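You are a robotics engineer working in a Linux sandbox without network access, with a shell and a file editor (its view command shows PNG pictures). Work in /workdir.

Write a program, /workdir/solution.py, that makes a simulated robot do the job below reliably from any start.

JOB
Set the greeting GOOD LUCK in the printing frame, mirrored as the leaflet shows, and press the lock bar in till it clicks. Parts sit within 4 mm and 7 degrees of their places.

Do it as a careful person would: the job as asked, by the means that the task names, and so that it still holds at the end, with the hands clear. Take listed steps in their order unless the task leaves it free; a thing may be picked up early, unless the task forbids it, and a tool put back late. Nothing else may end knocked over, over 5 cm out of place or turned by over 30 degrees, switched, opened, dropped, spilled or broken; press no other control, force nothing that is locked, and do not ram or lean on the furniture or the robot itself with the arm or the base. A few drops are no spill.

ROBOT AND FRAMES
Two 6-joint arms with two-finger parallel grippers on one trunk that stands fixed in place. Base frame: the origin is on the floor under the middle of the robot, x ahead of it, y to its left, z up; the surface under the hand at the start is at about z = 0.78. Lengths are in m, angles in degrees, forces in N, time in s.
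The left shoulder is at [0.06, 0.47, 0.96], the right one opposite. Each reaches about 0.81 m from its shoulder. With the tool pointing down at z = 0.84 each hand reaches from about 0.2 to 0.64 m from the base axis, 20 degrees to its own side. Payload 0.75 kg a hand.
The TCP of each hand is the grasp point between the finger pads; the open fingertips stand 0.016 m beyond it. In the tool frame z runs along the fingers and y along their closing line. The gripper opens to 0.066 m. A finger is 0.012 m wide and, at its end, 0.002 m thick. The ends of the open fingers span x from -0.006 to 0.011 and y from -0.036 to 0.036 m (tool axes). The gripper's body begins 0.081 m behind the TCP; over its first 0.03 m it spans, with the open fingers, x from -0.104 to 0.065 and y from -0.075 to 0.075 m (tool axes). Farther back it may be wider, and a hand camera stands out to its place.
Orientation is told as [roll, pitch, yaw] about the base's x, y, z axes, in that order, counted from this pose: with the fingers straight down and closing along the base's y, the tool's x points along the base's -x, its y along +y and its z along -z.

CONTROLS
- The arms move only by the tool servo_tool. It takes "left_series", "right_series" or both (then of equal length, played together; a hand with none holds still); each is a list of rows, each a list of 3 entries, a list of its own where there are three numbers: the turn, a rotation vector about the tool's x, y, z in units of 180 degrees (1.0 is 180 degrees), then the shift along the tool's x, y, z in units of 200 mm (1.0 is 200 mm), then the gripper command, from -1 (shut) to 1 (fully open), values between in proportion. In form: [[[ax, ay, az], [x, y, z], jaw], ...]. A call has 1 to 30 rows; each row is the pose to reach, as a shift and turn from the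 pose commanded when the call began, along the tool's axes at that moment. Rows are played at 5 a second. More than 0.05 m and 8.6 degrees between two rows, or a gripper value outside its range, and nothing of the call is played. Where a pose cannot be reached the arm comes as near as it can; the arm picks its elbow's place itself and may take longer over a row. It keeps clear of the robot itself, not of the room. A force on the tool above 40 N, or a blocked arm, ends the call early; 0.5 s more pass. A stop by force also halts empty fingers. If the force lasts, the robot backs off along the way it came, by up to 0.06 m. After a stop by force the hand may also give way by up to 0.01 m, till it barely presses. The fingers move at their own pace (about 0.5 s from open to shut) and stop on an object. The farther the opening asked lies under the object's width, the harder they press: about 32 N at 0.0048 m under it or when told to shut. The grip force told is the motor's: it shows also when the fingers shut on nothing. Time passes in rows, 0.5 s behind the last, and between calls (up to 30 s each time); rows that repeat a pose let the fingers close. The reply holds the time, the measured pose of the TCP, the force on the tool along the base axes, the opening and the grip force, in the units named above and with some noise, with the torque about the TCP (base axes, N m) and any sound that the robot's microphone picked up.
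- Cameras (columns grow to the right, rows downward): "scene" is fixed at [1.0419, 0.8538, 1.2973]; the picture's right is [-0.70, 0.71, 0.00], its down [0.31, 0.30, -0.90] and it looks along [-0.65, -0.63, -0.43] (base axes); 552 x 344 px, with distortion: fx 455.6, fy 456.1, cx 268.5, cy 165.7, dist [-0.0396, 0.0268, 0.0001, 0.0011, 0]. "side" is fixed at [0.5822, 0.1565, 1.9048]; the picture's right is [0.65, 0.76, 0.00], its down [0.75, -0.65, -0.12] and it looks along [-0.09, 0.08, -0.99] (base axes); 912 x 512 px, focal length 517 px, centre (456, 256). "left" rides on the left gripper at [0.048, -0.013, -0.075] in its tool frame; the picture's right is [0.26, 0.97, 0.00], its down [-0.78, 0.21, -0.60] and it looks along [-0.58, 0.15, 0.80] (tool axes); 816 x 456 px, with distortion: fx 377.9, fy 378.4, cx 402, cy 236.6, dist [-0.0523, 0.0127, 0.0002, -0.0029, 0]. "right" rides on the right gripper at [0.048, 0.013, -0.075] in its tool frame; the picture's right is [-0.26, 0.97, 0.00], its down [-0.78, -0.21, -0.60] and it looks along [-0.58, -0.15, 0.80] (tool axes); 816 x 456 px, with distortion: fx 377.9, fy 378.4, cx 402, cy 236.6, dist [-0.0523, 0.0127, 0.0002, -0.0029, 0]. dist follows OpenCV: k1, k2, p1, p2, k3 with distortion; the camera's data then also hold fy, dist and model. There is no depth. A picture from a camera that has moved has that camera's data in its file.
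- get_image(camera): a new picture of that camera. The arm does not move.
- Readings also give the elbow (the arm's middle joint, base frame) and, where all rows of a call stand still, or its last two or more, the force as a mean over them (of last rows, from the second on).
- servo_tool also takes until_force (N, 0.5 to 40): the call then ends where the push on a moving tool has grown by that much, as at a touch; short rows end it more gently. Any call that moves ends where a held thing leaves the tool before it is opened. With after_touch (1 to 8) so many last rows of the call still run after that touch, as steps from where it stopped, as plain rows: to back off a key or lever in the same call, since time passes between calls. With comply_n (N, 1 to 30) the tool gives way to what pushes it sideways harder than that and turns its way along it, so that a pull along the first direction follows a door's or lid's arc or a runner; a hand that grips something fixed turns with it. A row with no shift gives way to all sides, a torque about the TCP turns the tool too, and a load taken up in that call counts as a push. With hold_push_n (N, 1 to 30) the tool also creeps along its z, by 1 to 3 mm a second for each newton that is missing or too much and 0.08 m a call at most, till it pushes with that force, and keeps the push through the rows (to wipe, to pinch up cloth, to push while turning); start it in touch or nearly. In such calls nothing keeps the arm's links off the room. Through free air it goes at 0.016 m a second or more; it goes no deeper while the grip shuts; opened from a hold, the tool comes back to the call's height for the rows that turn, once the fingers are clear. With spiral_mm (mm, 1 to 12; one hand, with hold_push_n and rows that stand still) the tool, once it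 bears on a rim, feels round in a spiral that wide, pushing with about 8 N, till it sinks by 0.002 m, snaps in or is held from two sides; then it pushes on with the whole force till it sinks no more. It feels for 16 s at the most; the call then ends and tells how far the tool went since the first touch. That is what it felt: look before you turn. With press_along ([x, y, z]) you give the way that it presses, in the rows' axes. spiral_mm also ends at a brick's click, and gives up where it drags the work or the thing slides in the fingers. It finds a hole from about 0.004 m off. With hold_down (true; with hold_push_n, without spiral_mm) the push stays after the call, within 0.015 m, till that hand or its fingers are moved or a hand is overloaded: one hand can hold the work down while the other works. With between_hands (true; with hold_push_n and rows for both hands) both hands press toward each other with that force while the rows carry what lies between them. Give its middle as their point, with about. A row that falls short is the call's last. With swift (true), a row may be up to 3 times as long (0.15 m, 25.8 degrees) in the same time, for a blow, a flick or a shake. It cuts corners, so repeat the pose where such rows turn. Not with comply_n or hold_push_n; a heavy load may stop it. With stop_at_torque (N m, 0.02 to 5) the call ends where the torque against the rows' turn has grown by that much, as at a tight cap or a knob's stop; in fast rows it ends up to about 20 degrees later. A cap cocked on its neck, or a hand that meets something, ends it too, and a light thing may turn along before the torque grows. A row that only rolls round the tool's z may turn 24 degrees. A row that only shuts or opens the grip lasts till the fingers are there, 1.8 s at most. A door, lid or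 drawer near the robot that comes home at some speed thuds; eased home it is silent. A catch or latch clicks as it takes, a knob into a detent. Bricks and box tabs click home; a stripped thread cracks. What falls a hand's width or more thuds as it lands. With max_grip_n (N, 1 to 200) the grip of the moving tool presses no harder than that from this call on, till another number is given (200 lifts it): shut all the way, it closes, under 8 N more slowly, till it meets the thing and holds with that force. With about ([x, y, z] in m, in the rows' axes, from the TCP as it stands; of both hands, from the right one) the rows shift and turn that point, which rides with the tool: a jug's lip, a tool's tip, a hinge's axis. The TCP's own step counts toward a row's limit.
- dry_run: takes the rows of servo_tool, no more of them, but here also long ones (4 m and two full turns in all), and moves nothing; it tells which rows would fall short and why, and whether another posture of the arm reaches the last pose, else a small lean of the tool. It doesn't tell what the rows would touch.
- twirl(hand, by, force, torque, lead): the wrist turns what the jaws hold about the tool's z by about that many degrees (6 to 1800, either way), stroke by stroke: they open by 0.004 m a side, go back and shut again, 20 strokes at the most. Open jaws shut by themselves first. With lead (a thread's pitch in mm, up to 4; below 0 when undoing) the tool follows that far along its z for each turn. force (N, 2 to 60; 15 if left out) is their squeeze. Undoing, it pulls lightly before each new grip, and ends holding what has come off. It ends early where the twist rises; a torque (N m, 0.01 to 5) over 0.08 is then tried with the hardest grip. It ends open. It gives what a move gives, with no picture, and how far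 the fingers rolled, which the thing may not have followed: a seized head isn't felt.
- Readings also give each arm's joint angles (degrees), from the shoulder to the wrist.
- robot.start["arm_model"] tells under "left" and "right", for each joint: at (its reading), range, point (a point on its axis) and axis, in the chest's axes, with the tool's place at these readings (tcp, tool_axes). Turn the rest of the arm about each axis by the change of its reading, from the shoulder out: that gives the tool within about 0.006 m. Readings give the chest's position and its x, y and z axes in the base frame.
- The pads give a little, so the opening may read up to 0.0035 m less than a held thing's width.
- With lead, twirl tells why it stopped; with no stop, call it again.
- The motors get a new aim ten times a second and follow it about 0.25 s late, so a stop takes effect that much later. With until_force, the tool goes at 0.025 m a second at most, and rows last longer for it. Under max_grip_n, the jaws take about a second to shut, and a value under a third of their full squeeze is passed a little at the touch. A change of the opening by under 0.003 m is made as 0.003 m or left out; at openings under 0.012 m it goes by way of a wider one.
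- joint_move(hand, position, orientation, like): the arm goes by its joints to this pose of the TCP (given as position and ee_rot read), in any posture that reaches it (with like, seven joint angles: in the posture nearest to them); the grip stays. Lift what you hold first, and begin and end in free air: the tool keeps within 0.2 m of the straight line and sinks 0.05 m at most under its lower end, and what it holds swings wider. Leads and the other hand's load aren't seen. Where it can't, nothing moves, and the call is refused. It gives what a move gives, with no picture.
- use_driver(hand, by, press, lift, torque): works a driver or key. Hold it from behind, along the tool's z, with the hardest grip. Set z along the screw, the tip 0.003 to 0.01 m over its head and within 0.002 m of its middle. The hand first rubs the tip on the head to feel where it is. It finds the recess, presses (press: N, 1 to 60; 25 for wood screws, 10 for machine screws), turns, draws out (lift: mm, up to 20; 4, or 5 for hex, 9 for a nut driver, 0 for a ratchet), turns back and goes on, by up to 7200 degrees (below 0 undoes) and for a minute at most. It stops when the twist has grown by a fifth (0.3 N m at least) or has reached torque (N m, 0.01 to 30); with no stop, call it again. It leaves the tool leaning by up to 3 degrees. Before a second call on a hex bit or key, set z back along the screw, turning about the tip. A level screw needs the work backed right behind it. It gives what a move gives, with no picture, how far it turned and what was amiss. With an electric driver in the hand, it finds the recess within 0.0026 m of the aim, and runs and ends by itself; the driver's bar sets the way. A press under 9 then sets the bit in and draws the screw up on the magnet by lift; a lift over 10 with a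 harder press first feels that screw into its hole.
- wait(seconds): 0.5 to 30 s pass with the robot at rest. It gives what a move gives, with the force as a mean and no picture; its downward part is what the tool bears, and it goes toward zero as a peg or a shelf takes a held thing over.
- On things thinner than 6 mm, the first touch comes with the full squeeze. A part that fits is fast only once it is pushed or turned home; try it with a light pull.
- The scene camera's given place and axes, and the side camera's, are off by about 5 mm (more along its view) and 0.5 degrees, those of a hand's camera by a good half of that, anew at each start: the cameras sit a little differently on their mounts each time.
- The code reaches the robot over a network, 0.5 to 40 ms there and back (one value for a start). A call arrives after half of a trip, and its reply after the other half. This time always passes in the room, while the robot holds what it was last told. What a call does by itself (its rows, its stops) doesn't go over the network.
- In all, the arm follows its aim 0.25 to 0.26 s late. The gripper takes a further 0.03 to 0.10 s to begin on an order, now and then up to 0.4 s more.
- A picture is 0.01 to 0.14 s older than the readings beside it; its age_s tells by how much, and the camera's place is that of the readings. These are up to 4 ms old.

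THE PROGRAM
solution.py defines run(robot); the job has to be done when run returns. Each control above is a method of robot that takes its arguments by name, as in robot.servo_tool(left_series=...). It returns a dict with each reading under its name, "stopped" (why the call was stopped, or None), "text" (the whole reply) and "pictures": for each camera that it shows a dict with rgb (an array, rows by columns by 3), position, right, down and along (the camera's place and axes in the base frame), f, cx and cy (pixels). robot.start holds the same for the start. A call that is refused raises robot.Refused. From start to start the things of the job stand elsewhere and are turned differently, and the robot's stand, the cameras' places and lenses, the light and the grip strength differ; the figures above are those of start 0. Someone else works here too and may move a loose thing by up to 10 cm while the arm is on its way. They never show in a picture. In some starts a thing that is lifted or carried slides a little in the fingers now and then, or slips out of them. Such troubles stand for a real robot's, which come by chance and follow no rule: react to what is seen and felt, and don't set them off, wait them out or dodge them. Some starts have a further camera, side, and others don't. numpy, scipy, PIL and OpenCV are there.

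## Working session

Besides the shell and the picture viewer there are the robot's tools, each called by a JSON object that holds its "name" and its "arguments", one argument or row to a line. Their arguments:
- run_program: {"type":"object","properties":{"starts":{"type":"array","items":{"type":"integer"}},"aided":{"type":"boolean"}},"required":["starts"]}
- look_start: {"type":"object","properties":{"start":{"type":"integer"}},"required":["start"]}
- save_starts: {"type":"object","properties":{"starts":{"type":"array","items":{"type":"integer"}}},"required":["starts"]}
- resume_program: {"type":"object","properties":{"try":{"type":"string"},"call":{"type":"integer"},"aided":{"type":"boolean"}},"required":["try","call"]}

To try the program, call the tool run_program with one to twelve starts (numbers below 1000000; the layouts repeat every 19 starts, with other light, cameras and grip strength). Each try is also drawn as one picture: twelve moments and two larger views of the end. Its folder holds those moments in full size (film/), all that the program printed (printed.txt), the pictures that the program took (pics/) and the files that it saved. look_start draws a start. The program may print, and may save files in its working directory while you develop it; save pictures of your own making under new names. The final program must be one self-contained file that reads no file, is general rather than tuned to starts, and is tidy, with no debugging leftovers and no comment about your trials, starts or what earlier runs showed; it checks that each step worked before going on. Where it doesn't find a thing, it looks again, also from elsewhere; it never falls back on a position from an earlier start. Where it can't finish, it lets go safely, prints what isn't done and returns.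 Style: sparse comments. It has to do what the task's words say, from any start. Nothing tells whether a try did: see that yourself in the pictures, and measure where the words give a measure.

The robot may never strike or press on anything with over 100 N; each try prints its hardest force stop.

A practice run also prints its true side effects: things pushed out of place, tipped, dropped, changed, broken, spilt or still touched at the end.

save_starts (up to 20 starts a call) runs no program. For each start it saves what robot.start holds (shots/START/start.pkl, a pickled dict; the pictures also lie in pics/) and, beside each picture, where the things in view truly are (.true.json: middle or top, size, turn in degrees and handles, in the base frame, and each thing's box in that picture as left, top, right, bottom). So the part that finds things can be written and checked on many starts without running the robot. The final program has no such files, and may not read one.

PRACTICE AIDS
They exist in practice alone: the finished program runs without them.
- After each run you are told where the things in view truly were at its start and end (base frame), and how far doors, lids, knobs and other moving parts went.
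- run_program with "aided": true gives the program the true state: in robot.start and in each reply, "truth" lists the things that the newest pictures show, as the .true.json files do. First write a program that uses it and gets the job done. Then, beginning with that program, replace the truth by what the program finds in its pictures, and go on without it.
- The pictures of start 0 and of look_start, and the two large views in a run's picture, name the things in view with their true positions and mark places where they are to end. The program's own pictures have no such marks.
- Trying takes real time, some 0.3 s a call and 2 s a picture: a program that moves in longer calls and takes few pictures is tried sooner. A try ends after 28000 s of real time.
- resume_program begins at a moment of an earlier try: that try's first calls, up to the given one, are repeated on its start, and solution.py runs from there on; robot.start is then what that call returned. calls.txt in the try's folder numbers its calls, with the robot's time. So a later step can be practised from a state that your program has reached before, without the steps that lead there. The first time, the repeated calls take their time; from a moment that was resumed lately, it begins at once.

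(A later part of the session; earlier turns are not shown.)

```bash
cd /workdir; cat > dev/kin.py <<'E'
import numpy as np
from scipy.spatial.transform import Rotation as Rot
R0=np.diag([-1.,1,-1])
def rot_of(e): return Rot.from_euler('xyz',e,degrees=True).as_matrix()@R0
def rv(v): return Rot.from_rotvec(v).as_matrix()
IDX=[0,1,3,4,5,6]
class Kin:
    def __init__(s,m,chest=(0,0,0.96)):
        s.q0=np.radians(np.array(m['at'])[IDX]); s.P=np.array(m['point'])[IDX]+chest
        s.A=np.array(m['axis'])[IDX]; s.A/=np.linalg.norm(s.A,axis=1)[:,None]
        s.p0=np.array(m['tcp'])+chest; U,_,V=np.linalg.svd(np.array(m['tool_axes']).T); s.R0=U@V
    def fk(s,q,full=False):
        R=np.eye(3);t=np.zeros(3);A=[];P=[]
        for i in range(6):
            A.append(R@s.A[i]);P.append(R@s.P[i]+t)
            Ri=rv(s.A[i]*(q[i]-s.q0[i])); t=t+R@(s.P[i]-Ri@s.P[i]); R=R@Ri
        p=R@s.p0+t
        if full:
            A=np.array(A);P=np.array(P)
            return p,R@s.R0,np.vstack([np.cross(A,p-P).T,A.T]),A,P
        return p,R@s.R0
    def ik(s,p,R,q):
        q=np.array(q,float)
        for _ in range(30):
            p1,R1,J,_,_=s.fk(q,True)
            e=np.r_[p-p1,Rot.from_matrix(R@R1.T).as_rotvec()]
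            if np.abs(e).max()<1e-7:break
            q+=np.linalg.solve(J,e)
        return q
E
cat > dev/an1.py <<'E'
import pickle,sys;sys.path.insert(0,'dev')
from kin import *
am,log=pickle.load(open('runs/005_start4/log.pkl','rb'))
K=Kin(am['left'])
print(am['left'])
np.set_printoptions(precision=2,suppress=True,linewidth=200)
for d in log[::3]:
    q=np.radians(np.array(d['left_joint angles'])[IDX])
    qr=K.ik(np.array(d['left_position']),rot_of(d['left_ee_rot']),q)
    qc=K.ik(*d['cmd'],q)
    print(d['tag'],np.degrees(qr-q),np.degrees(q),np.degrees(qc-qr))
print((log[-1]['wall']-log[0]['wall'])/len(log))
E
python3 dev/an1.py; python3 -c "import matplotlib" 
```

```text
{'at': [42.3, 13.85, 0.0, 83.09, 0.1, 83.95, 42.14], 'range': [[-175.0, 175.0], [-104.0, 70.0], [0.0, 0.0], [2.0, 178.0], [-175.0, 175.0], [-105.0, 126.0], [-175.0, 175.0]], 'point': [[0.06, 0.47, -0.048], [0.06, 0.47, 0.0], [0.06, 0.47, 0.0], [0.1559, 0.3828, 0.277], [0.3027, 0.2492, 0.2529], [0.3761, 0.1824, 0.2408], [0.3748, 0.1833, 0.1361]], 'axis': [[0.0, 0.0, -1.0], [0.673, 0.7397, 0.0], [0.0, 0.0, 0.0], [0.673, 0.7397, 0.0], [-0.7342, 0.6681, 0.1208], [0.6728, 0.7398, -0.0018], [0.0127, -0.0091, 0.9999]], 'slides': [False, False, False, False, False, False, False], 'tcp': [0.3737, 0.1842, 0.0411], 'tool_axes': [[-0.9999, 0.0017, 0.0119], [0.0018, 1.0, 0.0091], [-0.0119, 0.0091, -0.9999]]}
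jm [-0.02  0.01  0.05  0.07  0.04  0.07] [51.1 28.  82.1  0.1 71.1 50.5] [-0.12 -0.16 -0.98 -0.13 -0.13  0.34]
ax0+1 [ 0.04  0.03 -0.03 -0.02  0.03 -0.04] [51.  28.2 82.   0.1 71.  50.6] [-0.18 -0.27 -1.   -0.05  0.06  0.25]
ax0+1 [-0.   -0.05  0.03  0.02 -0.01  0.  ] [50.8 28.5 81.4  0.1 71.  50.6] [-0.21 -0.13 -1.07 -0.09  0.35 -0.07]
ax0+1 [ 0.02  0.03  0.01  0.08 -0.04 -0.09] [50.4 28.8 80.7  0.1 71.3 50.3] [-0.1  -0.14 -0.96 -0.15  0.33  0.05]
ax0+1 [-0.08 -0.03  0.03  0.08 -0.   -0.09] [50.2 29.2 80.1  0.1 71.5 50. ] [-0.08 -0.11 -1.   -0.15  0.35  0.07]
ax0-1 [ 0.05 -0.04  0.06  0.08 -0.02  0.04] [50.  29.5 79.7  0.1 71.6 49.9] [-0.1  -0.28 -0.84 -0.15  0.35 -0.05]
ax0-1 [ 0.04  0.    0.01  0.08 -0.01  0.03] [50.  29.5 79.7  0.1 71.6 49.9] [ 0.19 -0.69 -0.16 -0.15  0.08  0.24]
ax0-1 [-0.   -0.01  0.1   0.04 -0.03 -0.01] [50.2 29.5 80.2  0.1 71.4 50. ] [ 0.3  -1.05 -0.14 -0.11  0.05  0.44]
ax0-1 [-0.03  0.05 -0.08  0.02  0.09  0.07] [50.6 29.5 80.9  0.1 71.2 50.3] [ 0.2  -1.46 -0.05 -0.09 -0.11  0.35]
ax0-1 [-0.03 -0.01 -0.01  0.01  0.08  0.06] [50.9 29.5 81.8  0.1 70.8 50.6] [ 0.18 -1.76 -0.42 -0.08  0.05  0.33]
ax0-1 [ 0.   -0.08  0.04  0.   -0.06  0.  ] [51.1 29.3 82.3  0.1 70.5 50.9] [ 0.23 -1.85 -0.38 -0.07  0.25  0.38]
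ax0-1 [ 0.04  0.05 -0.04  0.02 -0.    0.03] [51.4 28.9 82.7  0.1 70.4 51.2] [ 0.19 -1.93 -0.12 -0.08  0.06  0.33]
ax0+1 [ 0.   -0.    0.05  0.02 -0.03 -0.01] [51.6 28.8 82.8  0.1 70.4 51.4] [-0.07 -1.65 -0.5  -0.09  0.17  0.08]
ax0+1 [ 0.06 -0.04  0.03  0.   -0.12  0.06] [51.4 28.8 82.8  0.1 70.4 51.3] [-0.22 -1.26 -1.07 -0.07  0.49 -0.18]
ax0+1 [ 0.04  0.05  0.04  0.02  0.03 -0.06] [51.1 28.7 82.1  0.1 70.6 51. ] [-0.18 -0.9  -0.96 -0.09  0.38 -0.04]
ax1+1 [ 0.05  0.04 -0.04  0.02  0.12 -0.05] [50.9 28.7 82.1  0.1 70.6 50.8] [-0.22 -1.33 -0.15 -0.09 -0.   -0.08]
ax1+1 [-0.04 -0.   -0.04  0.04  0.04 -0.05] [50.6 28.7 82.6  0.1 70.5 50.4] [-0.05 -1.72  0.06 -0.1  -0.11  0.1 ]
ax1+1 [ 0.01 -0.04  0.06 -0.02 -0.01  0.01] [50.4 28.5 83.4  0.1 70.1 50.2] [-0.14 -1.92 -0.11 -0.04  0.04 -0.  ]
ax1+1 [-0.04  0.07  0.01 -0.03  0.03  0.07] [50.1 27.9 84.3  0.1 69.7 49.9] [-0.03 -1.85 -0.26 -0.04  0.13  0.  ]
ax1-1 [-0.06 -0.01  0.05  0.04 -0.    0.02] [50.1 27.9 84.3  0.1 69.7 49.9] [ 0.23 -1.34 -1.01 -0.1   0.44  0.29]
ax1-1 [-0.03 -0.06  0.02  0.07 -0.02 -0.15] [50.4 27.9 83.7  0.1 69.9 50.2] [ 0.14 -0.87 -1.09 -0.14  0.55  0.39]
ax1-1 [-0.02 -0.04 -0.02 -0.04  0.05  0.01] [50.6 27.9 82.9  0.1 70.3 50.3] [ 0.15 -0.45 -0.97 -0.03  0.36  0.37]
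ax1-1 [-0.06  0.08 -0.05  0.02  0.04 -0.05] [50.9 28.1 82.1  0.1 70.6 50.6] [ 0.12 -0.33 -0.88 -0.09  0.37  0.35]
ax1-1 [-0.02  0.05 -0.02  0.03  0.04  0.08] [51.  28.6 81.3  0.1 70.9 50.7] [ 0.21 -0.36 -0.86 -0.09  0.37  0.35]
ax1-1 [ 0.01 -0.05  0.07 -0.05 -0.02  0.04] [51.2 28.9 80.9  0.1 71.  51. ] [ 0.21 -0.12 -1.3  -0.01  0.64  0.31]
ax1+1 [ 0.05  0.01  0.02 -0.05 -0.02  0.09] [51.3 29.1 80.4  0.1 71.3 51.1] [ 0.13 -0.22 -1.   -0.02  0.44  0.24]
ax1+1 [ 0.01  0.06 -0.07  0.03 -0.02  0.02] [51.3 29.1 80.4  0.1 71.4 51.1] [-0.05 -0.72 -0.15 -0.1   0.03  0.09]
ax1+1 [-0.01  0.03  0.02 -0.01 -0.02  0.  ] [51.2 29.1 81.   0.1 71.1 51. ] [-0.15 -1.13 -0.1  -0.06  0.03 -0.03]
ax2+1 [ 0.03 -0.   -0.04  0.01  0.01 -0.06] [51.1 29.1 81.4  0.1 70.9 51. ] [-0.17 -1.38 -0.38 -0.07  0.41 -0.04]
ax2+1 [ 0.05  0.05 -0.01 -0.03 -0.01 -0.04] [51.1 29.  81.4  0.1 71.3 51. ] [-0.18 -1.52 -0.7  -0.04  0.51 -0.06]
ax2+1 [ 0.05 -0.01 -0.02 -0.06  0.02  0.07] [51.1 29.  81.4  0.1 71.7 51. ] [-0.19 -1.64 -0.98 -0.01  0.56 -0.17]
ax2+1 [-0.05 -0.04  0.01  0.02 -0.02 -0.06] [51.1 28.8 81.2  0.1 72.2 50.9] [-0.09 -1.6  -1.11 -0.08  0.58  0.06]
ax2-1 [ 0.    0.04 -0.05  0.03  0.1  -0.11] [51.  28.7 81.1  0.1 72.4 50.9] [-0.04 -1.52 -0.84 -0.1   0.1   0.11]
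ax2-1 [ 0.04  0.06 -0.02  0.    0.07 -0.06] [51.  28.6 81.1  0.1 72.2 50.9] [-0.08 -1.26 -0.58 -0.07 -0.15  0.06]
ax2-1 [-0.02  0.03 -0.06  0.02  0.04 -0.01] [51.  28.6 81.1  0.1 71.8 50.8] [-0.02 -1.04 -0.25 -0.09 -0.2   0.12]
ax2-1 [ 0.03 -0.01  0.06 -0.04 -0.1   0.06] [51.  28.6 81.1  0.1 71.3 50.8] [-0.07 -0.81 -0.08 -0.03 -0.03  0.04]
ax2-1 [-0.01  0.03  0.02  0.03 -0.08 -0.  ] [51.  28.6 81.5  0.1 70.8 50.8] [-0.03 -0.65 -0.17 -0.09 -0.03  0.11]
ax2-1 [ 0.   -0.01  0.08  0.01 -0.13  0.01] [51.  28.6 81.9  0.1 70.3 50.8] [-0.04 -0.41 -0.35 -0.08  0.06  0.09]
ax2-1 [ 0.03 -0.01 -0.06 -0.   -0.03  0.05] [51.  28.7 82.3  0.1 69.7 50.8] [-0.07 -0.3  -0.34 -0.06  0.09  0.06]
ax2+1 [-0.02 -0.08  0.07  0.01 -0.06 -0.01] [51.  28.7 82.3  0.1 69.8 50.8] [-0.02 -0.44 -0.74 -0.08  0.48  0.11]
ax2+1 [-0.01  0.01  0.04 -0.01 -0.02  0.01] [51.  28.7 82.2  0.1 70.3 50.8] [-0.03 -0.74 -0.88 -0.06  0.41  0.1 ]
wait [-0.04 -0.01 -0.03  0.    0.01 -0.03] [51.  28.7 82.1  0.1 70.6 50.8] [-0.   -0.84 -0.9  -0.07  0.4   0.13]
0.8219688419372805Traceback (most recent call last):
  File "<string>", line 1, in <module>
    import matplotlib
ModuleNotFoundError: No module named 'matplotlib'
```

```bash
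cd /workdir; cat > dev/leaf.py <<'E'
import cv2,numpy as np,json
def load(f):
    c=json.load(open(f[:-4]+'.json')); im=cv2.imread(f)
    K=np.array([[c['f'],0,c['cx']],[0,c['fy'],c['cy']],[0,0,1]])
    return im,K,np.array(c['dist'])
def rect(f,px,dst,out,s=8):
    im,K,D=load(f)
    px=np.array([[815-x,455-y] for x,y in px],float)
    n=cv2.undistortPoints(px[:,None],K,D)[:,0]
    H,_=cv2.findHomography(np.array(dst,float),n)
    u,v=np.meshgrid(np.arange(-62,62,1/s),np.arange(60,-60,-1/s))
    P=np.stack([u,v,np.ones_like(u)],-1)@H.T
    q=cv2.projectPoints((P/P[...,2:]).reshape(-1,3),np.zeros(3),np.zeros(3),K,D)[0].reshape(*u.shape,2).astype(np.float32)
    o=cv2.remap(im,q[...,0],q[...,1],cv2.INTER_CUBIC)
    o=np.clip(o*1.7,0,255).astype(np.uint8)
    cv2.imwrite(out,o); return o
a=rect('runs/004_start5/pics/002_left.png',[(348,211),(482,262),(442,388),(325,325)],[(-57.5,55),(57.5,55),(57.5,-55),(-57.5,-55)],'pics/l1.png',6)
b=rect('runs/004_start5/pics/011_left.png',[(385,112),(315,348),(557,432),(400,144)],[(-57.5,55),(-57.5,-55),(45.5,-42.5),(-45.5,42.5)],'pics/l2.png',6)
cv2.imwrite('pics/l12.png',np.hstack([a,b]))
E
python3 dev/leaf.py
```

```text
(no output)
```

View /workdir/pics/l12.png

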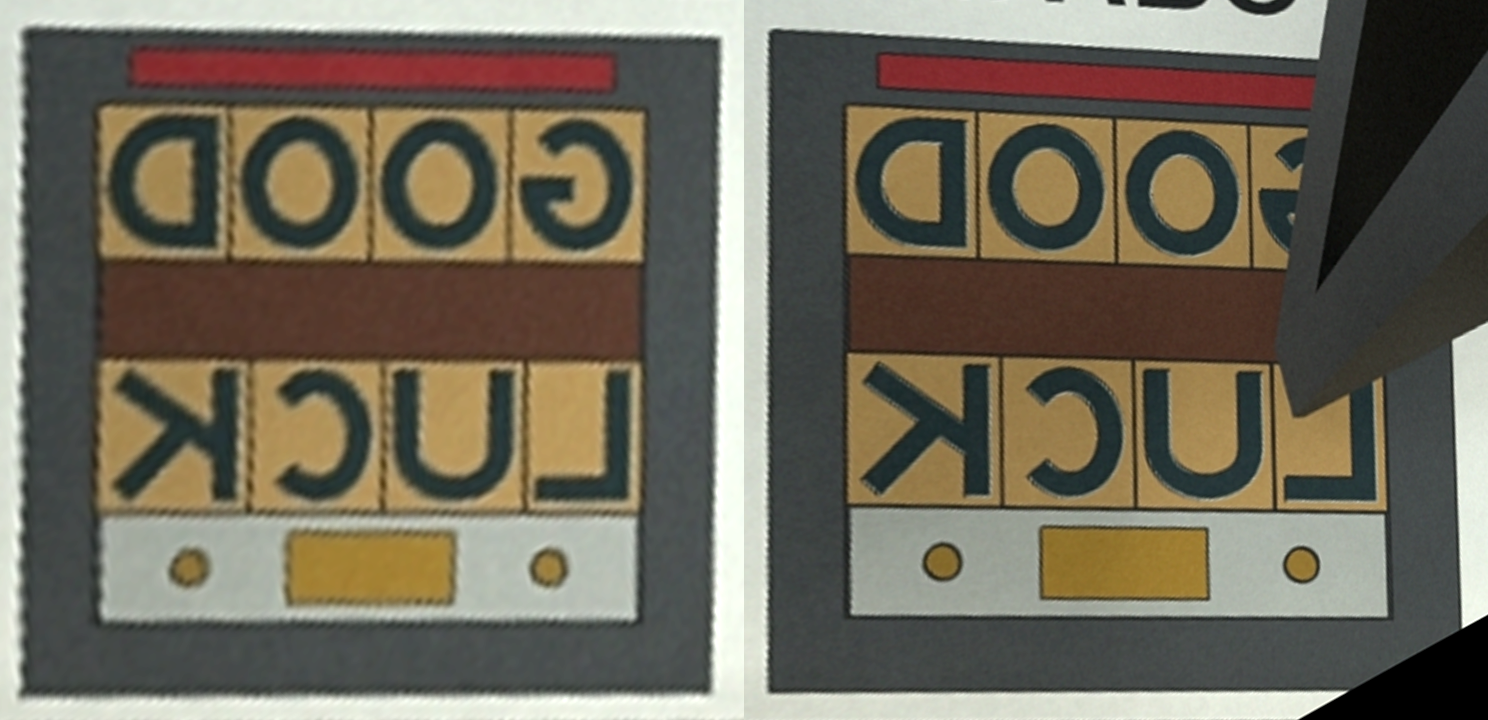

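```bash
cd /workdir; cat > solution.py <<'E'
import numpy as np, cv2, pickle, time
from scipy.spatial.transform import Rotation as Rot
R0=np.diag([-1.,1,-1])
def rot_of(e): return Rot.from_euler('xyz',e,degrees=True).as_matrix()@R0
def euler_of(R): return Rot.from_matrix(R@R0).as_euler('xyz',degrees=True)
def run(robot):
    log=[]; rng=np.random.default_rng(1)
    things={(t['name'],tuple(t['centre'])):t for t in robot.start['truth']['things']} if isinstance(robot.start['truth'],dict) else {(t['name'],tuple(t['centre'])):t for t in robot.start['truth']}
    things=list(things.values())
    last={}
    def go(hand,p,R):
        try:
            last['r']=robot.joint_move(hand=hand,position=list(map(float,p)),orientation=list(map(float,euler_of(R))))
            last['cmd']=(np.array(p),R); return True
        except robot.Refused as ex:
            print('refused',hand,np.round(p,3),ex); return False
    def shot(hand,tag,cam=None):
        r=robot.get_image(camera=cam or hand)
        pic=dict(r['pictures'][cam or hand]); pic['jpg']=cv2.imencode('.png',pic.pop('rgb')[...,::-1])[1]
        log.append(dict(hand=hand,tag=tag,pic=pic,cmd=last['cmd'],r={k:v for k,v in last['r'].items() if k not in('pictures','truth','text')}))
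    def look(hand,t,h,yaw,pitch,tag):
        R=Rot.from_euler('ZY',[yaw,pitch],degrees=True).as_matrix()@R0
        ray=R@np.array([-0.38,0.1 if hand=='left' else -0.1,0.92])
        cam=np.array([t[0],t[1],0.81])-ray*h
        p=cam-R@np.array([0.048,-0.013 if hand=='left' else 0.013,-0.075])
        p[2]=max(p[2]+0.01,0.862)
        if p[1]>0.235: return
        if go(hand,p,R): shot(hand,tag)
    def jaw(hand,j):
        last['r']=robot.servo_tool(**{hand+'_series':[[[0,0,0],[0,0,0],j]]*3})
    go('right',[0.3,-0.35,1.05],R0)
    for hand in('left','right'):
        if hand=='right': go('left',[0.28,0.3,1.1],R0)
        s=1 if hand=='left' else -1
        for t in things:
            c=t['centre']
            if not('letter' in t['name'] or 'bar' in t['name'] or 'frame' in t['name']): continue
            if (c[1]>0.04)!=(hand=='left'): continue
            n=10 if 'frame' in t['name'] else 5 if 'bar' in t['name'] else 4
            for i in range(n):
                yaw=-s*50+[-110,-35,35,100,-70,0,70,130,-140,20][i]
                look(hand,c,0.13 if 'letter' in t['name'] else 0.16,yaw,[0,20,5,25,-15][i%5],t['name'])
        for i in range(10):
            c=[0.37+rng.uniform(-.07,.07),0.09+s*rng.uniform(-.02,.1)-(0.05 if s<0 else 0)]
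            look(hand,c,rng.uniform(0.18,0.3),-s*50+rng.uniform(-150,150),rng.uniform(-15,35),'wide')
        look(hand,[0.3,0.0],0.2,0,10,'jaw1')
        for j in(0.6,0.2,-0.2,-0.6,-1,1):
            jaw(hand,j); shot(hand,'jaw')
    pickle.dump((robot.start['arm_model'],things,log),open('log.pkl','wb'))
    print(len(log))
E
```

```text
(no output)
```

{"name": "run_program", "arguments": {
  "starts": [4,9],
  "aided": true
}}

```text
start 4: the program ran to its end; ended at 144 s after 157 calls; force stops 0; side effects: none; picture: runs/006_start4/film.png
truly, at the start (base frame, m): printing frame middle [0.46, 0.135, 0.797], turned -18.0 degrees; letter g block middle [0.33, -0.156, 0.801], turned 40.0 degrees; letter o block middle [0.35, -0.002, 0.801], turned 65.0 degrees; letter o block middle [0.39, 0.29, 0.801], turned 28.0 degrees; letter d block middle [0.262, -0.148, 0.801], turned -32.0 degrees; letter l block middle [0.26, 0.264, 0.801], turned 92.0 degrees; letter u block middle [0.436, 0.03, 0.801], turned -37.0 degrees; letter c block middle [0.258, 0.142, 0.801], turned 25.0 degrees; letter k block middle [0.366, -0.078, 0.801], turned -115.0 degrees; spacer bar middle [0.3, 0.196, 0.797], turned -25.0 degrees; lock bar middle [0.304, 0.091, 0.798], turned 96.0 degrees; letter t block middle [0.37, 0.244, 0.801], turned -87.0 degrees; letter q block middle [0.307, 0.249, 0.801], turned -102.0 degrees; project board middle [0.356, 0.092, 0.784], turned -94.0 degrees; card offcut middle [0.566, 0.237, 0.783], its own corners [[0.578, 0.281, 0.783], [0.522, 0.225, 0.783], [0.554, 0.193, 0.783], [0.61, 0.25, 0.783]], 100% lying open; letter p block middle [0.41, -0.125, 0.801], turned -92.0 degrees
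truly, at the end (base frame, m): printing frame middle [0.46, 0.135, 0.797], turned -18.0 degrees; letter g block middle [0.33, -0.156, 0.801], turned 40.0 degrees; letter o block middle [0.35, -0.002, 0.801], turned 65.0 degrees; letter o block middle [0.39, 0.29, 0.801], turned 28.0 degrees; letter d block middle [0.262, -0.148, 0.801], turned -32.0 degrees; letter l block middle [0.26, 0.264, 0.801], turned 92.0 degrees; letter u block middle [0.436, 0.03, 0.801], turned -37.0 degrees; letter c block middle [0.258, 0.142, 0.801], turned 25.0 degrees; letter k block middle [0.366, -0.078, 0.801], turned -115.0 degrees; spacer bar middle [0.3, 0.196, 0.797], turned -25.0 degrees; lock bar middle [0.304, 0.091, 0.798], turned 96.0 degrees; project board middle [0.356, 0.092, 0.784], turned -94.0 degrees; letter p block middle [0.41, -0.125, 0.801], turned -92.0 degrees; letter q block middle [0.307, 0.249, 0.801], turned -102.0 degrees; letter t block middle [0.37, 0.244, 0.801], turned -87.0 degrees; paper towel middle [0.62, -0.104, 0.784], its own corners [[0.525, -0.026, 0.785], [0.512, -0.163, 0.784], [0.716, -0.182, 0.785], [0.729, -0.045, 0.787]], 100% lying open
refused right [0.363 0.002 0.862] it found no way there; nothing moved
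refused right [0.435 0.031 0.865] it found no way there; nothing moved
refused right [0.449 0.034 0.862] it found no way there; nothing moved
refused right [0.436 0.032 0.865] it found no way there; nothing moved
refused right [0.421 0.039 0.862] it found no way there; nothing moved
refused right [0.314 0.079 0.987] it found no way there; nothing moved
refused right [0.295 0.053 0.982] it found no way there; nothing moved
refused right [0.303 0.011 1.019] it found no way there; nothing moved
refused right [0.424 0.025 1.002] it found no way there; nothing moved
refused right [0.413 0.08  0.953] it found no way there; nothing moved
refused right [0.368 0.063 0.987] it found no way there; nothing moved
72

start 9: the program ran to its end; ended at 153 s after 162 calls; force stops 0; side effects: none; picture: runs/006_start9/film.png
truly, at the start (base frame, m): printing frame middle [0.407, 0.05, 0.797], turned -76.0 degrees; letter g block middle [0.38, -0.157, 0.801], turned 174.0 degrees; letter o block middle [0.36, 0.159, 0.801], turned 144.0 degrees; letter o block middle [0.375, 0.336, 0.801], turned 153.0 degrees; letter d block middle [0.379, -0.05, 0.801], turned -168.0 degrees; letter l block middle [0.422, 0.196, 0.801], turned -47.0 degrees; letter u block middle [0.486, 0.194, 0.792], turned 162.0 degrees; letter c block middle [0.257, 0.303, 0.801], turned -75.0 degrees; letter k block middle [0.355, -0.108, 0.801], turned -38.0 degrees; spacer bar middle [0.279, 0.161, 0.797], turned 12.0 degrees; lock bar middle [0.286, 0.026, 0.8], turned -91.0 degrees; letter t block middle [0.356, 0.243, 0.801], turned -81.0 degrees; letter q block middle [0.292, 0.241, 0.801], turned -96.0 degrees; project board middle [0.356, 0.09, 0.784], turned -88.0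 degrees; letter p block middle [0.431, -0.121, 0.801], turned -86.0 degrees; card offcut middle [0.566, 0.237, 0.783], its own corners [[0.578, 0.281, 0.783], [0.522, 0.225, 0.783], [0.554, 0.193, 0.783], [0.61, 0.25, 0.783]], 100% lying open
truly, at the end (base frame, m): printing frame middle [0.407, 0.05, 0.797], turned -76.0 degrees; letter g block middle [0.38, -0.157, 0.801], turned 174.0 degrees; letter o block middle [0.36, 0.159, 0.801], turned 144.0 degrees; letter o block middle [0.375, 0.336, 0.801], turned 153.0 degrees; letter d block middle [0.379, -0.05, 0.801], turned -168.0 degrees; letter l block middle [0.422, 0.196, 0.801], turned -47.0 degrees; letter u block middle [0.486, 0.194, 0.792], turned 162.0 degrees; letter c block middle [0.257, 0.303, 0.801], turned -75.0 degrees; letter k block middle [0.355, -0.108, 0.801], turned -38.0 degrees; spacer bar middle [0.279, 0.161, 0.797], turned 12.0 degrees; lock bar middle [0.286, 0.026, 0.8], turned -91.0 degrees; project board middle [0.356, 0.09, 0.784], turned -88.0 degrees; letter p block middle [0.431, -0.121, 0.801], turned -86.0 degrees; letter q block middle [0.292, 0.241, 0.801], turned -96.0 degrees; letter t block middle [0.356, 0.243, 0.801], turned -81.0 degrees; paper towel middle [0.62, -0.104, 0.784], its own corners [[0.525, -0.026, 0.785], [0.512, -0.163, 0.784], [0.716, -0.182, 0.785], [0.729, -0.045, 0.787]], 100% lying open
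refused left [0.405 0.037 0.892] it found no way there; nothing moved
refused right [0.297 0.032 0.892] it found no way there; nothing moved
refused right [0.314 0.079 0.987] it found no way there; nothing moved
refused right [0.295 0.053 0.982] it found no way there; nothing moved
refused right [0.303 0.011 1.019] it found no way there; nothing moved
refused right [0.424 0.025 1.002] it found no way there; nothing moved
refused right [0.413 0.08  0.953] it found no way there; nothing moved
refused right [0.368 0.063 0.987] it found no way there; nothing moved
76
```

```bash
cd /workdir; ls runs; du -sh runs/*; df -h .
```

```text
002_start4
003_start4
004_start5
005_start4
006_start4
006_start9
2.0M	runs/002_start4
11M	runs/003_start4
12M	runs/004_start5
6.4M	runs/005_start4
67M	runs/006_start4
73M	runs/006_start9
Filesystem      Size  Used Avail Use% Mounted on
/dev/vda        252G  1.7G   80G   2% /
```

```bash
cd /workdir; cat > dev/data.py <<'E'
import pickle,cv2,numpy as np
def load(run):
    am,things,log=pickle.load(open(f'/workdir/runs/{run}/log.pkl','rb'))
    for d in log: d['pic']['rgb']=cv2.imdecode(d['pic']['jpg'],1)[...,::-1].copy()
    return am,things,log
def montage(ims,cols,out,scale=1,labels=None):
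    ims=[cv2.resize(np.ascontiguousarray(i),None,fx=scale,fy=scale,interpolation=cv2.INTER_AREA if scale<1 else cv2.INTER_CUBIC) if scale!=1 else np.ascontiguousarray(i).copy() for i in ims]
    H=max(i.shape[0] for i in ims);W=max(i.shape[1] for i in ims)
    ims=[cv2.copyMakeBorder(i,0,H-i.shape[0],0,W-i.shape[1],cv2.BORDER_CONSTANT) for i in ims]
    if labels is not None:
        for i,l in zip(ims,labels): cv2.putText(i,str(l),(3,14),0,0.5,(255,255,0),1)
    while len(ims)%cols: ims.append(np.zeros_like(ims[0]))
    cv2.imwrite('/workdir/pics/'+out,np.vstack([np.hstack(ims[i:i+cols]) for i in range(0,len(ims),cols)])[...,::-1])
E
python3 -c "
import sys;sys.path.insert(0,'dev')
from data import *
am,th,log=load('006_start9')
print([(i,d['hand'][0],d['tag'].replace('letter ','').replace(' block','')) for i,d in enumerate(log)])
idx=[0,3,10,14,18,22,24,26,27,28,29,30]
montage([log[i]['pic']['rgb'] for i in idx],3,'m.png',0.66,idx)
"
```

```text
[(0, 'l', 'printing frame'), (1, 'l', 'printing frame'), (2, 'l', 'printing frame'), (3, 'l', 'printing frame'), (4, 'l', 'printing frame'), (5, 'l', 'printing frame'), (6, 'l', 'printing frame'), (7, 'l', 'printing frame'), (8, 'l', 'printing frame'), (9, 'l', 'o'), (10, 'l', 'o'), (11, 'l', 'o'), (12, 'l', 'o'), (13, 'l', 'l'), (14, 'l', 'l'), (15, 'l', 'l'), (16, 'l', 'l'), (17, 'l', 'u'), (18, 'l', 'u'), (19, 'l', 'u'), (20, 'l', 'u'), (21, 'l', 'spacer bar'), (22, 'l', 'spacer bar'), (23, 'l', 'spacer bar'), (24, 'l', 'spacer bar'), (25, 'l', 'spacer bar'), (26, 'l', 't'), (27, 'l', 'q'), (28, 'l', 'wide'), (29, 'l', 'wide'), (30, 'l', 'wide'), (31, 'l', 'wide'), (32, 'l', 'wide'), (33, 'l', 'wide'), (34, 'l', 'wide'), (35, 'l', 'wide'), (36, 'l', 'wide'), (37, 'l', 'wide'), (38, 'l', 'jaw1'), (39, 'l', 'jaw'), (40, 'l',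 'jaw'), (41, 'l', 'jaw'), (42, 'l', 'jaw'), (43, 'l', 'jaw'), (44, 'l', 'jaw'), (45, 'r', 'g'), (46, 'r', 'g'), (47, 'r', 'g'), (48, 'r', 'g'), (49, 'r', 'd'), (50, 'r', 'd'), (51, 'r', 'd'), (52, 'r', 'd'), (53, 'r', 'k'), (54, 'r', 'k'), (55, 'r', 'k'), (56, 'r', 'k'), (57, 'r', 'lock bar'), (58, 'r', 'lock bar'), (59, 'r', 'lock bar'), (60, 'r', 'lock bar'), (61, 'r', 'p'), (62, 'r', 'p'), (63, 'r', 'p'), (64, 'r', 'p'), (65, 'r', 'wide'), (66, 'r', 'wide'), (67, 'r', 'wide'), (68, 'r', 'wide'), (69, 'r', 'jaw1'), (70, 'r', 'jaw'), (71, 'r', 'jaw'), (72, 'r', 'jaw'), (73, 'r', 'jaw'), (74, 'r', 'jaw'), (75, 'r', 'jaw')]
```

View /workdir/pics/m.png

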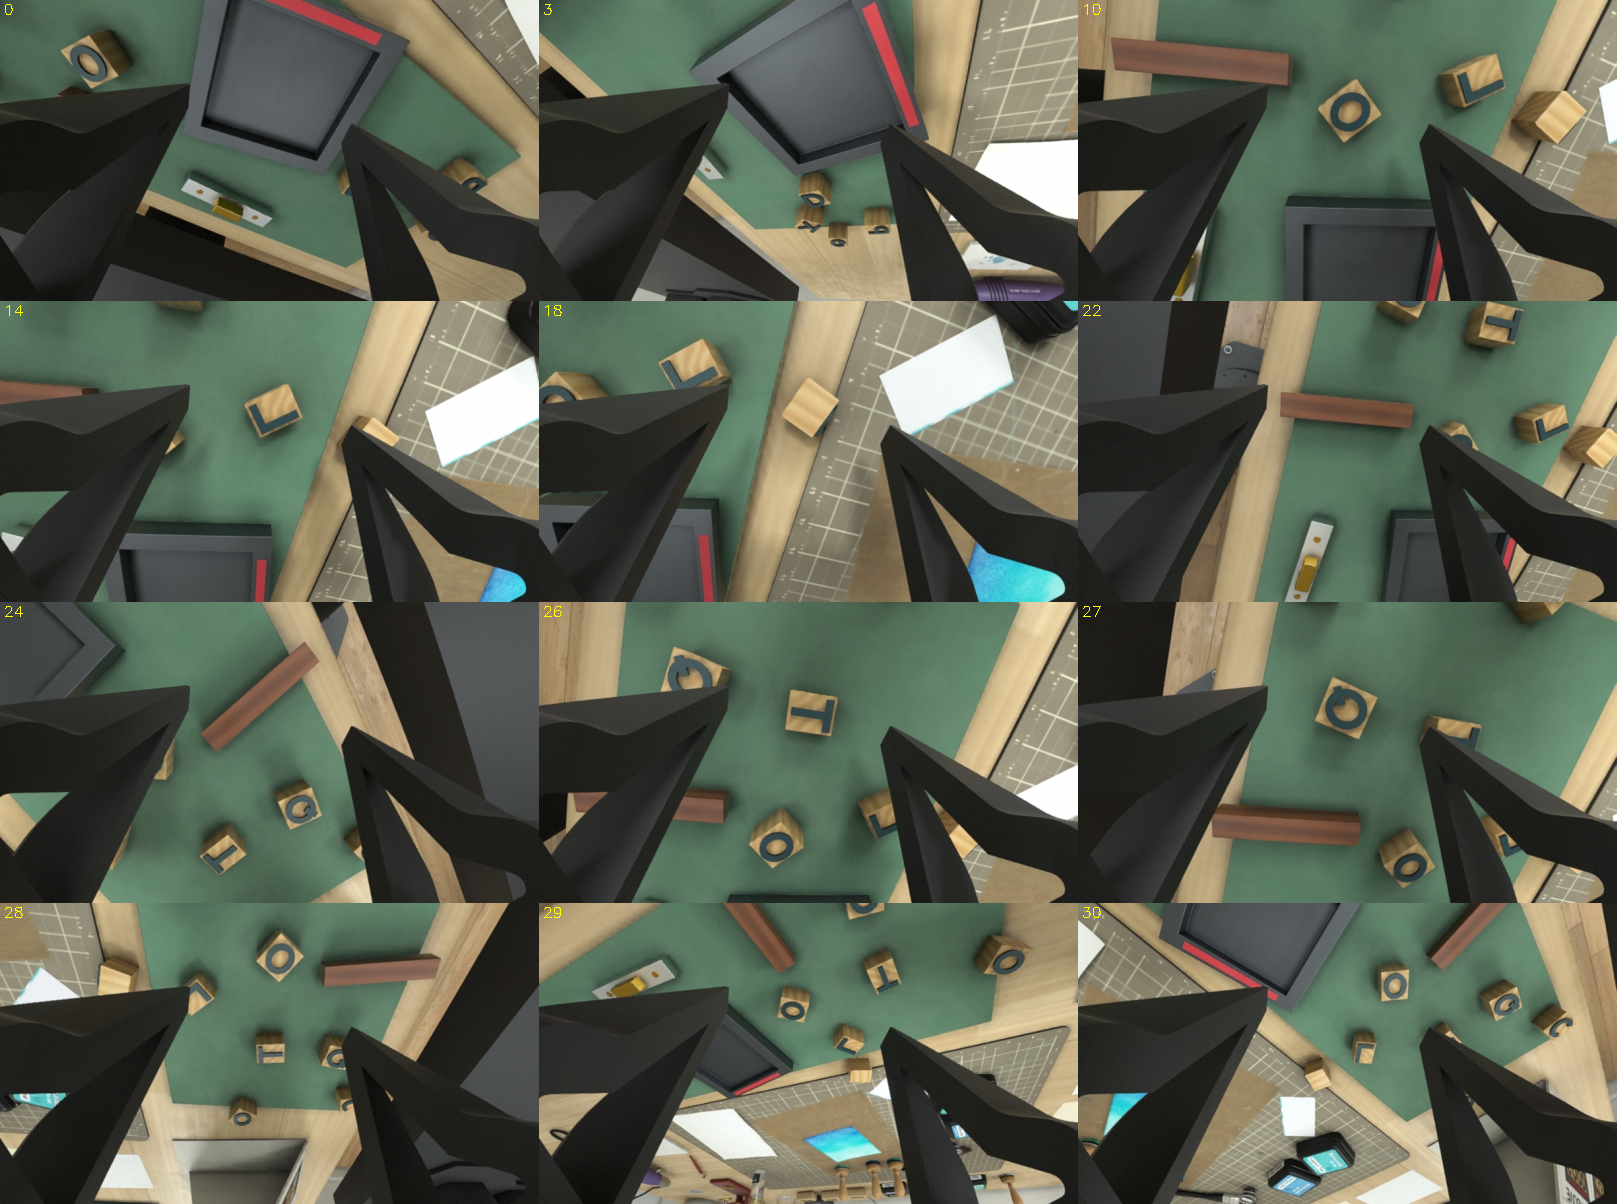

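```bash
cd /workdir; python3 -c "
import sys;sys.path.insert(0,'dev')
from data import *
am,th,log=load('006_start9')
idx=[57,58,59,60,17,19,38,39,40,41,42,43]
print([log[i]['r']['left_width'] for i in range(38,45)])
montage([log[i]['pic']['rgb'] for i in idx],3,'m.png',0.66,idx)
"
```

```text
[0.0659, 0.0531, 0.04, 0.026, 0.013, 0.0, 0.0659]
```

View /workdir/pics/m.png

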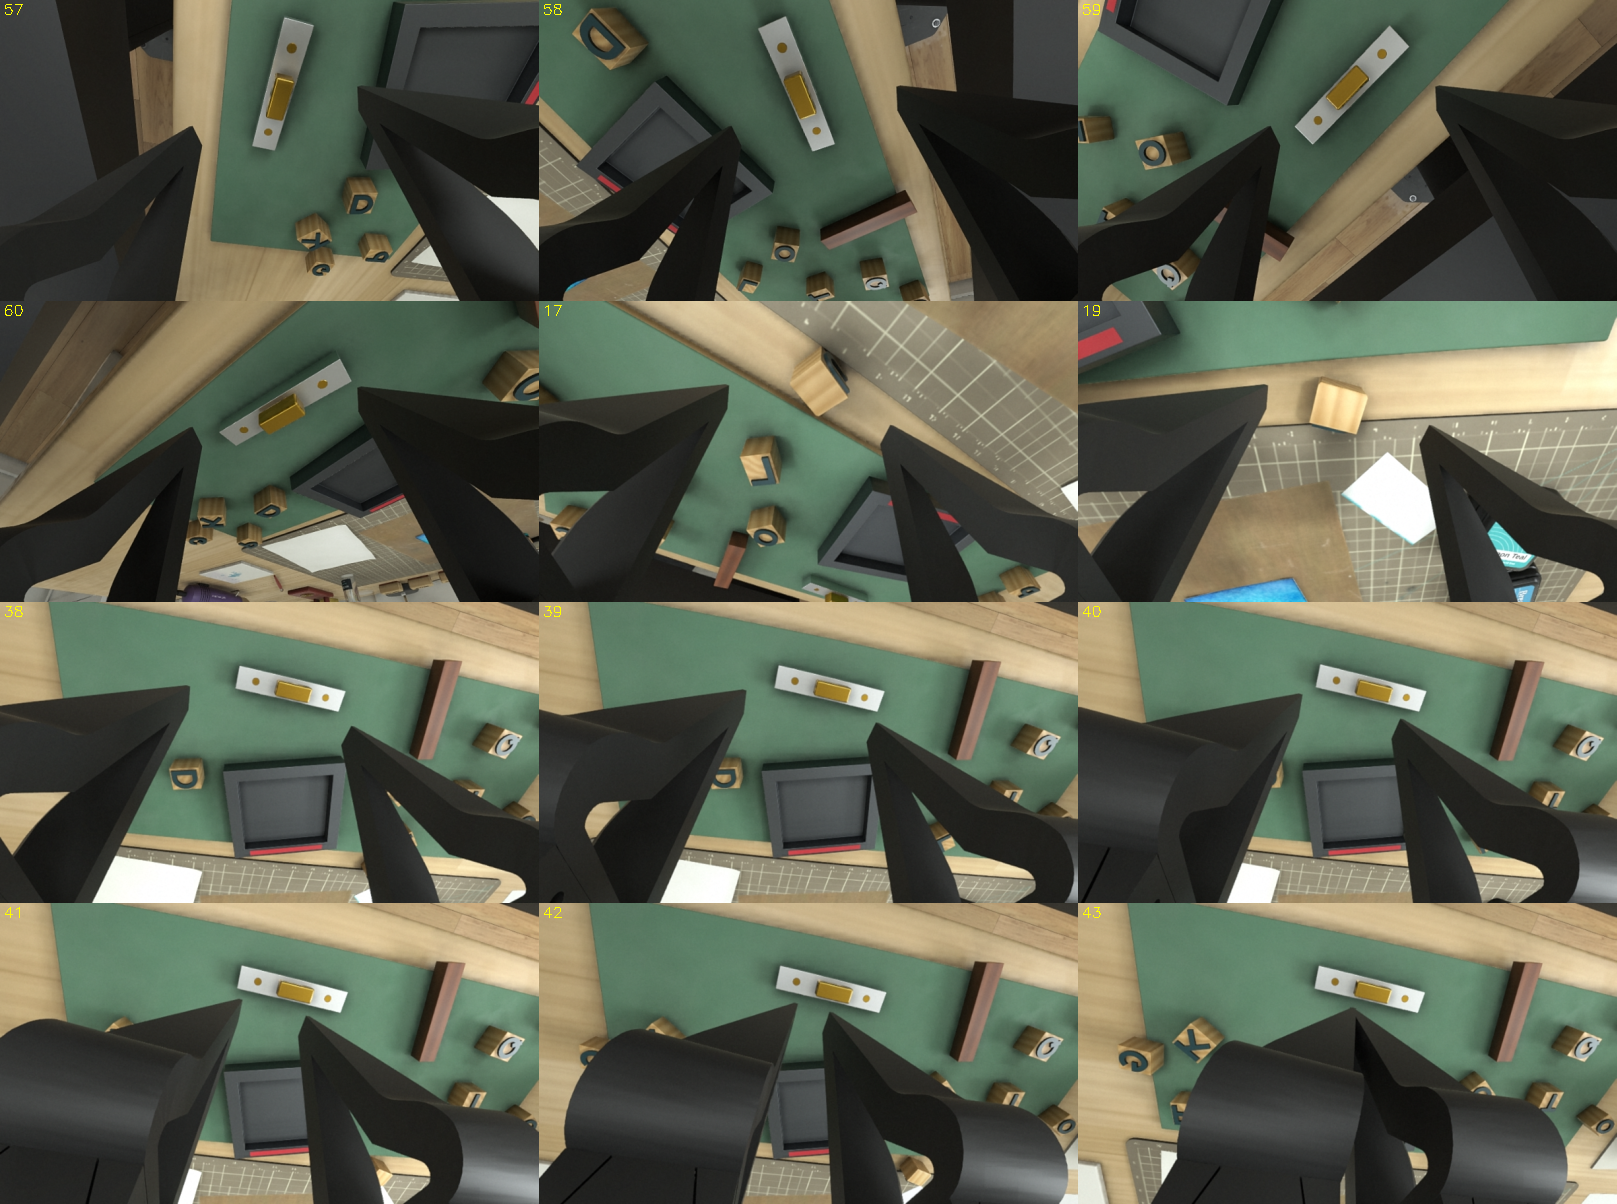

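```bash
cd /workdir; python3 -c "
import sys;sys.path.insert(0,'dev')
from data import *
am,th,log=load('006_start9')
def crop(i,x,y): return log[i]['pic']['rgb'][y-50:y+50,x-66:x+66]
ims=[crop(10,410,165),crop(27,405,160),crop(17,425,120),crop(60,425,165),crop(3,530,170),crop(43,392,170),crop(41,410,165),crop(38,280,150),crop(38,540,200)]
montage(ims,3,'m.png',4)
"
```

```text
(no output)
```

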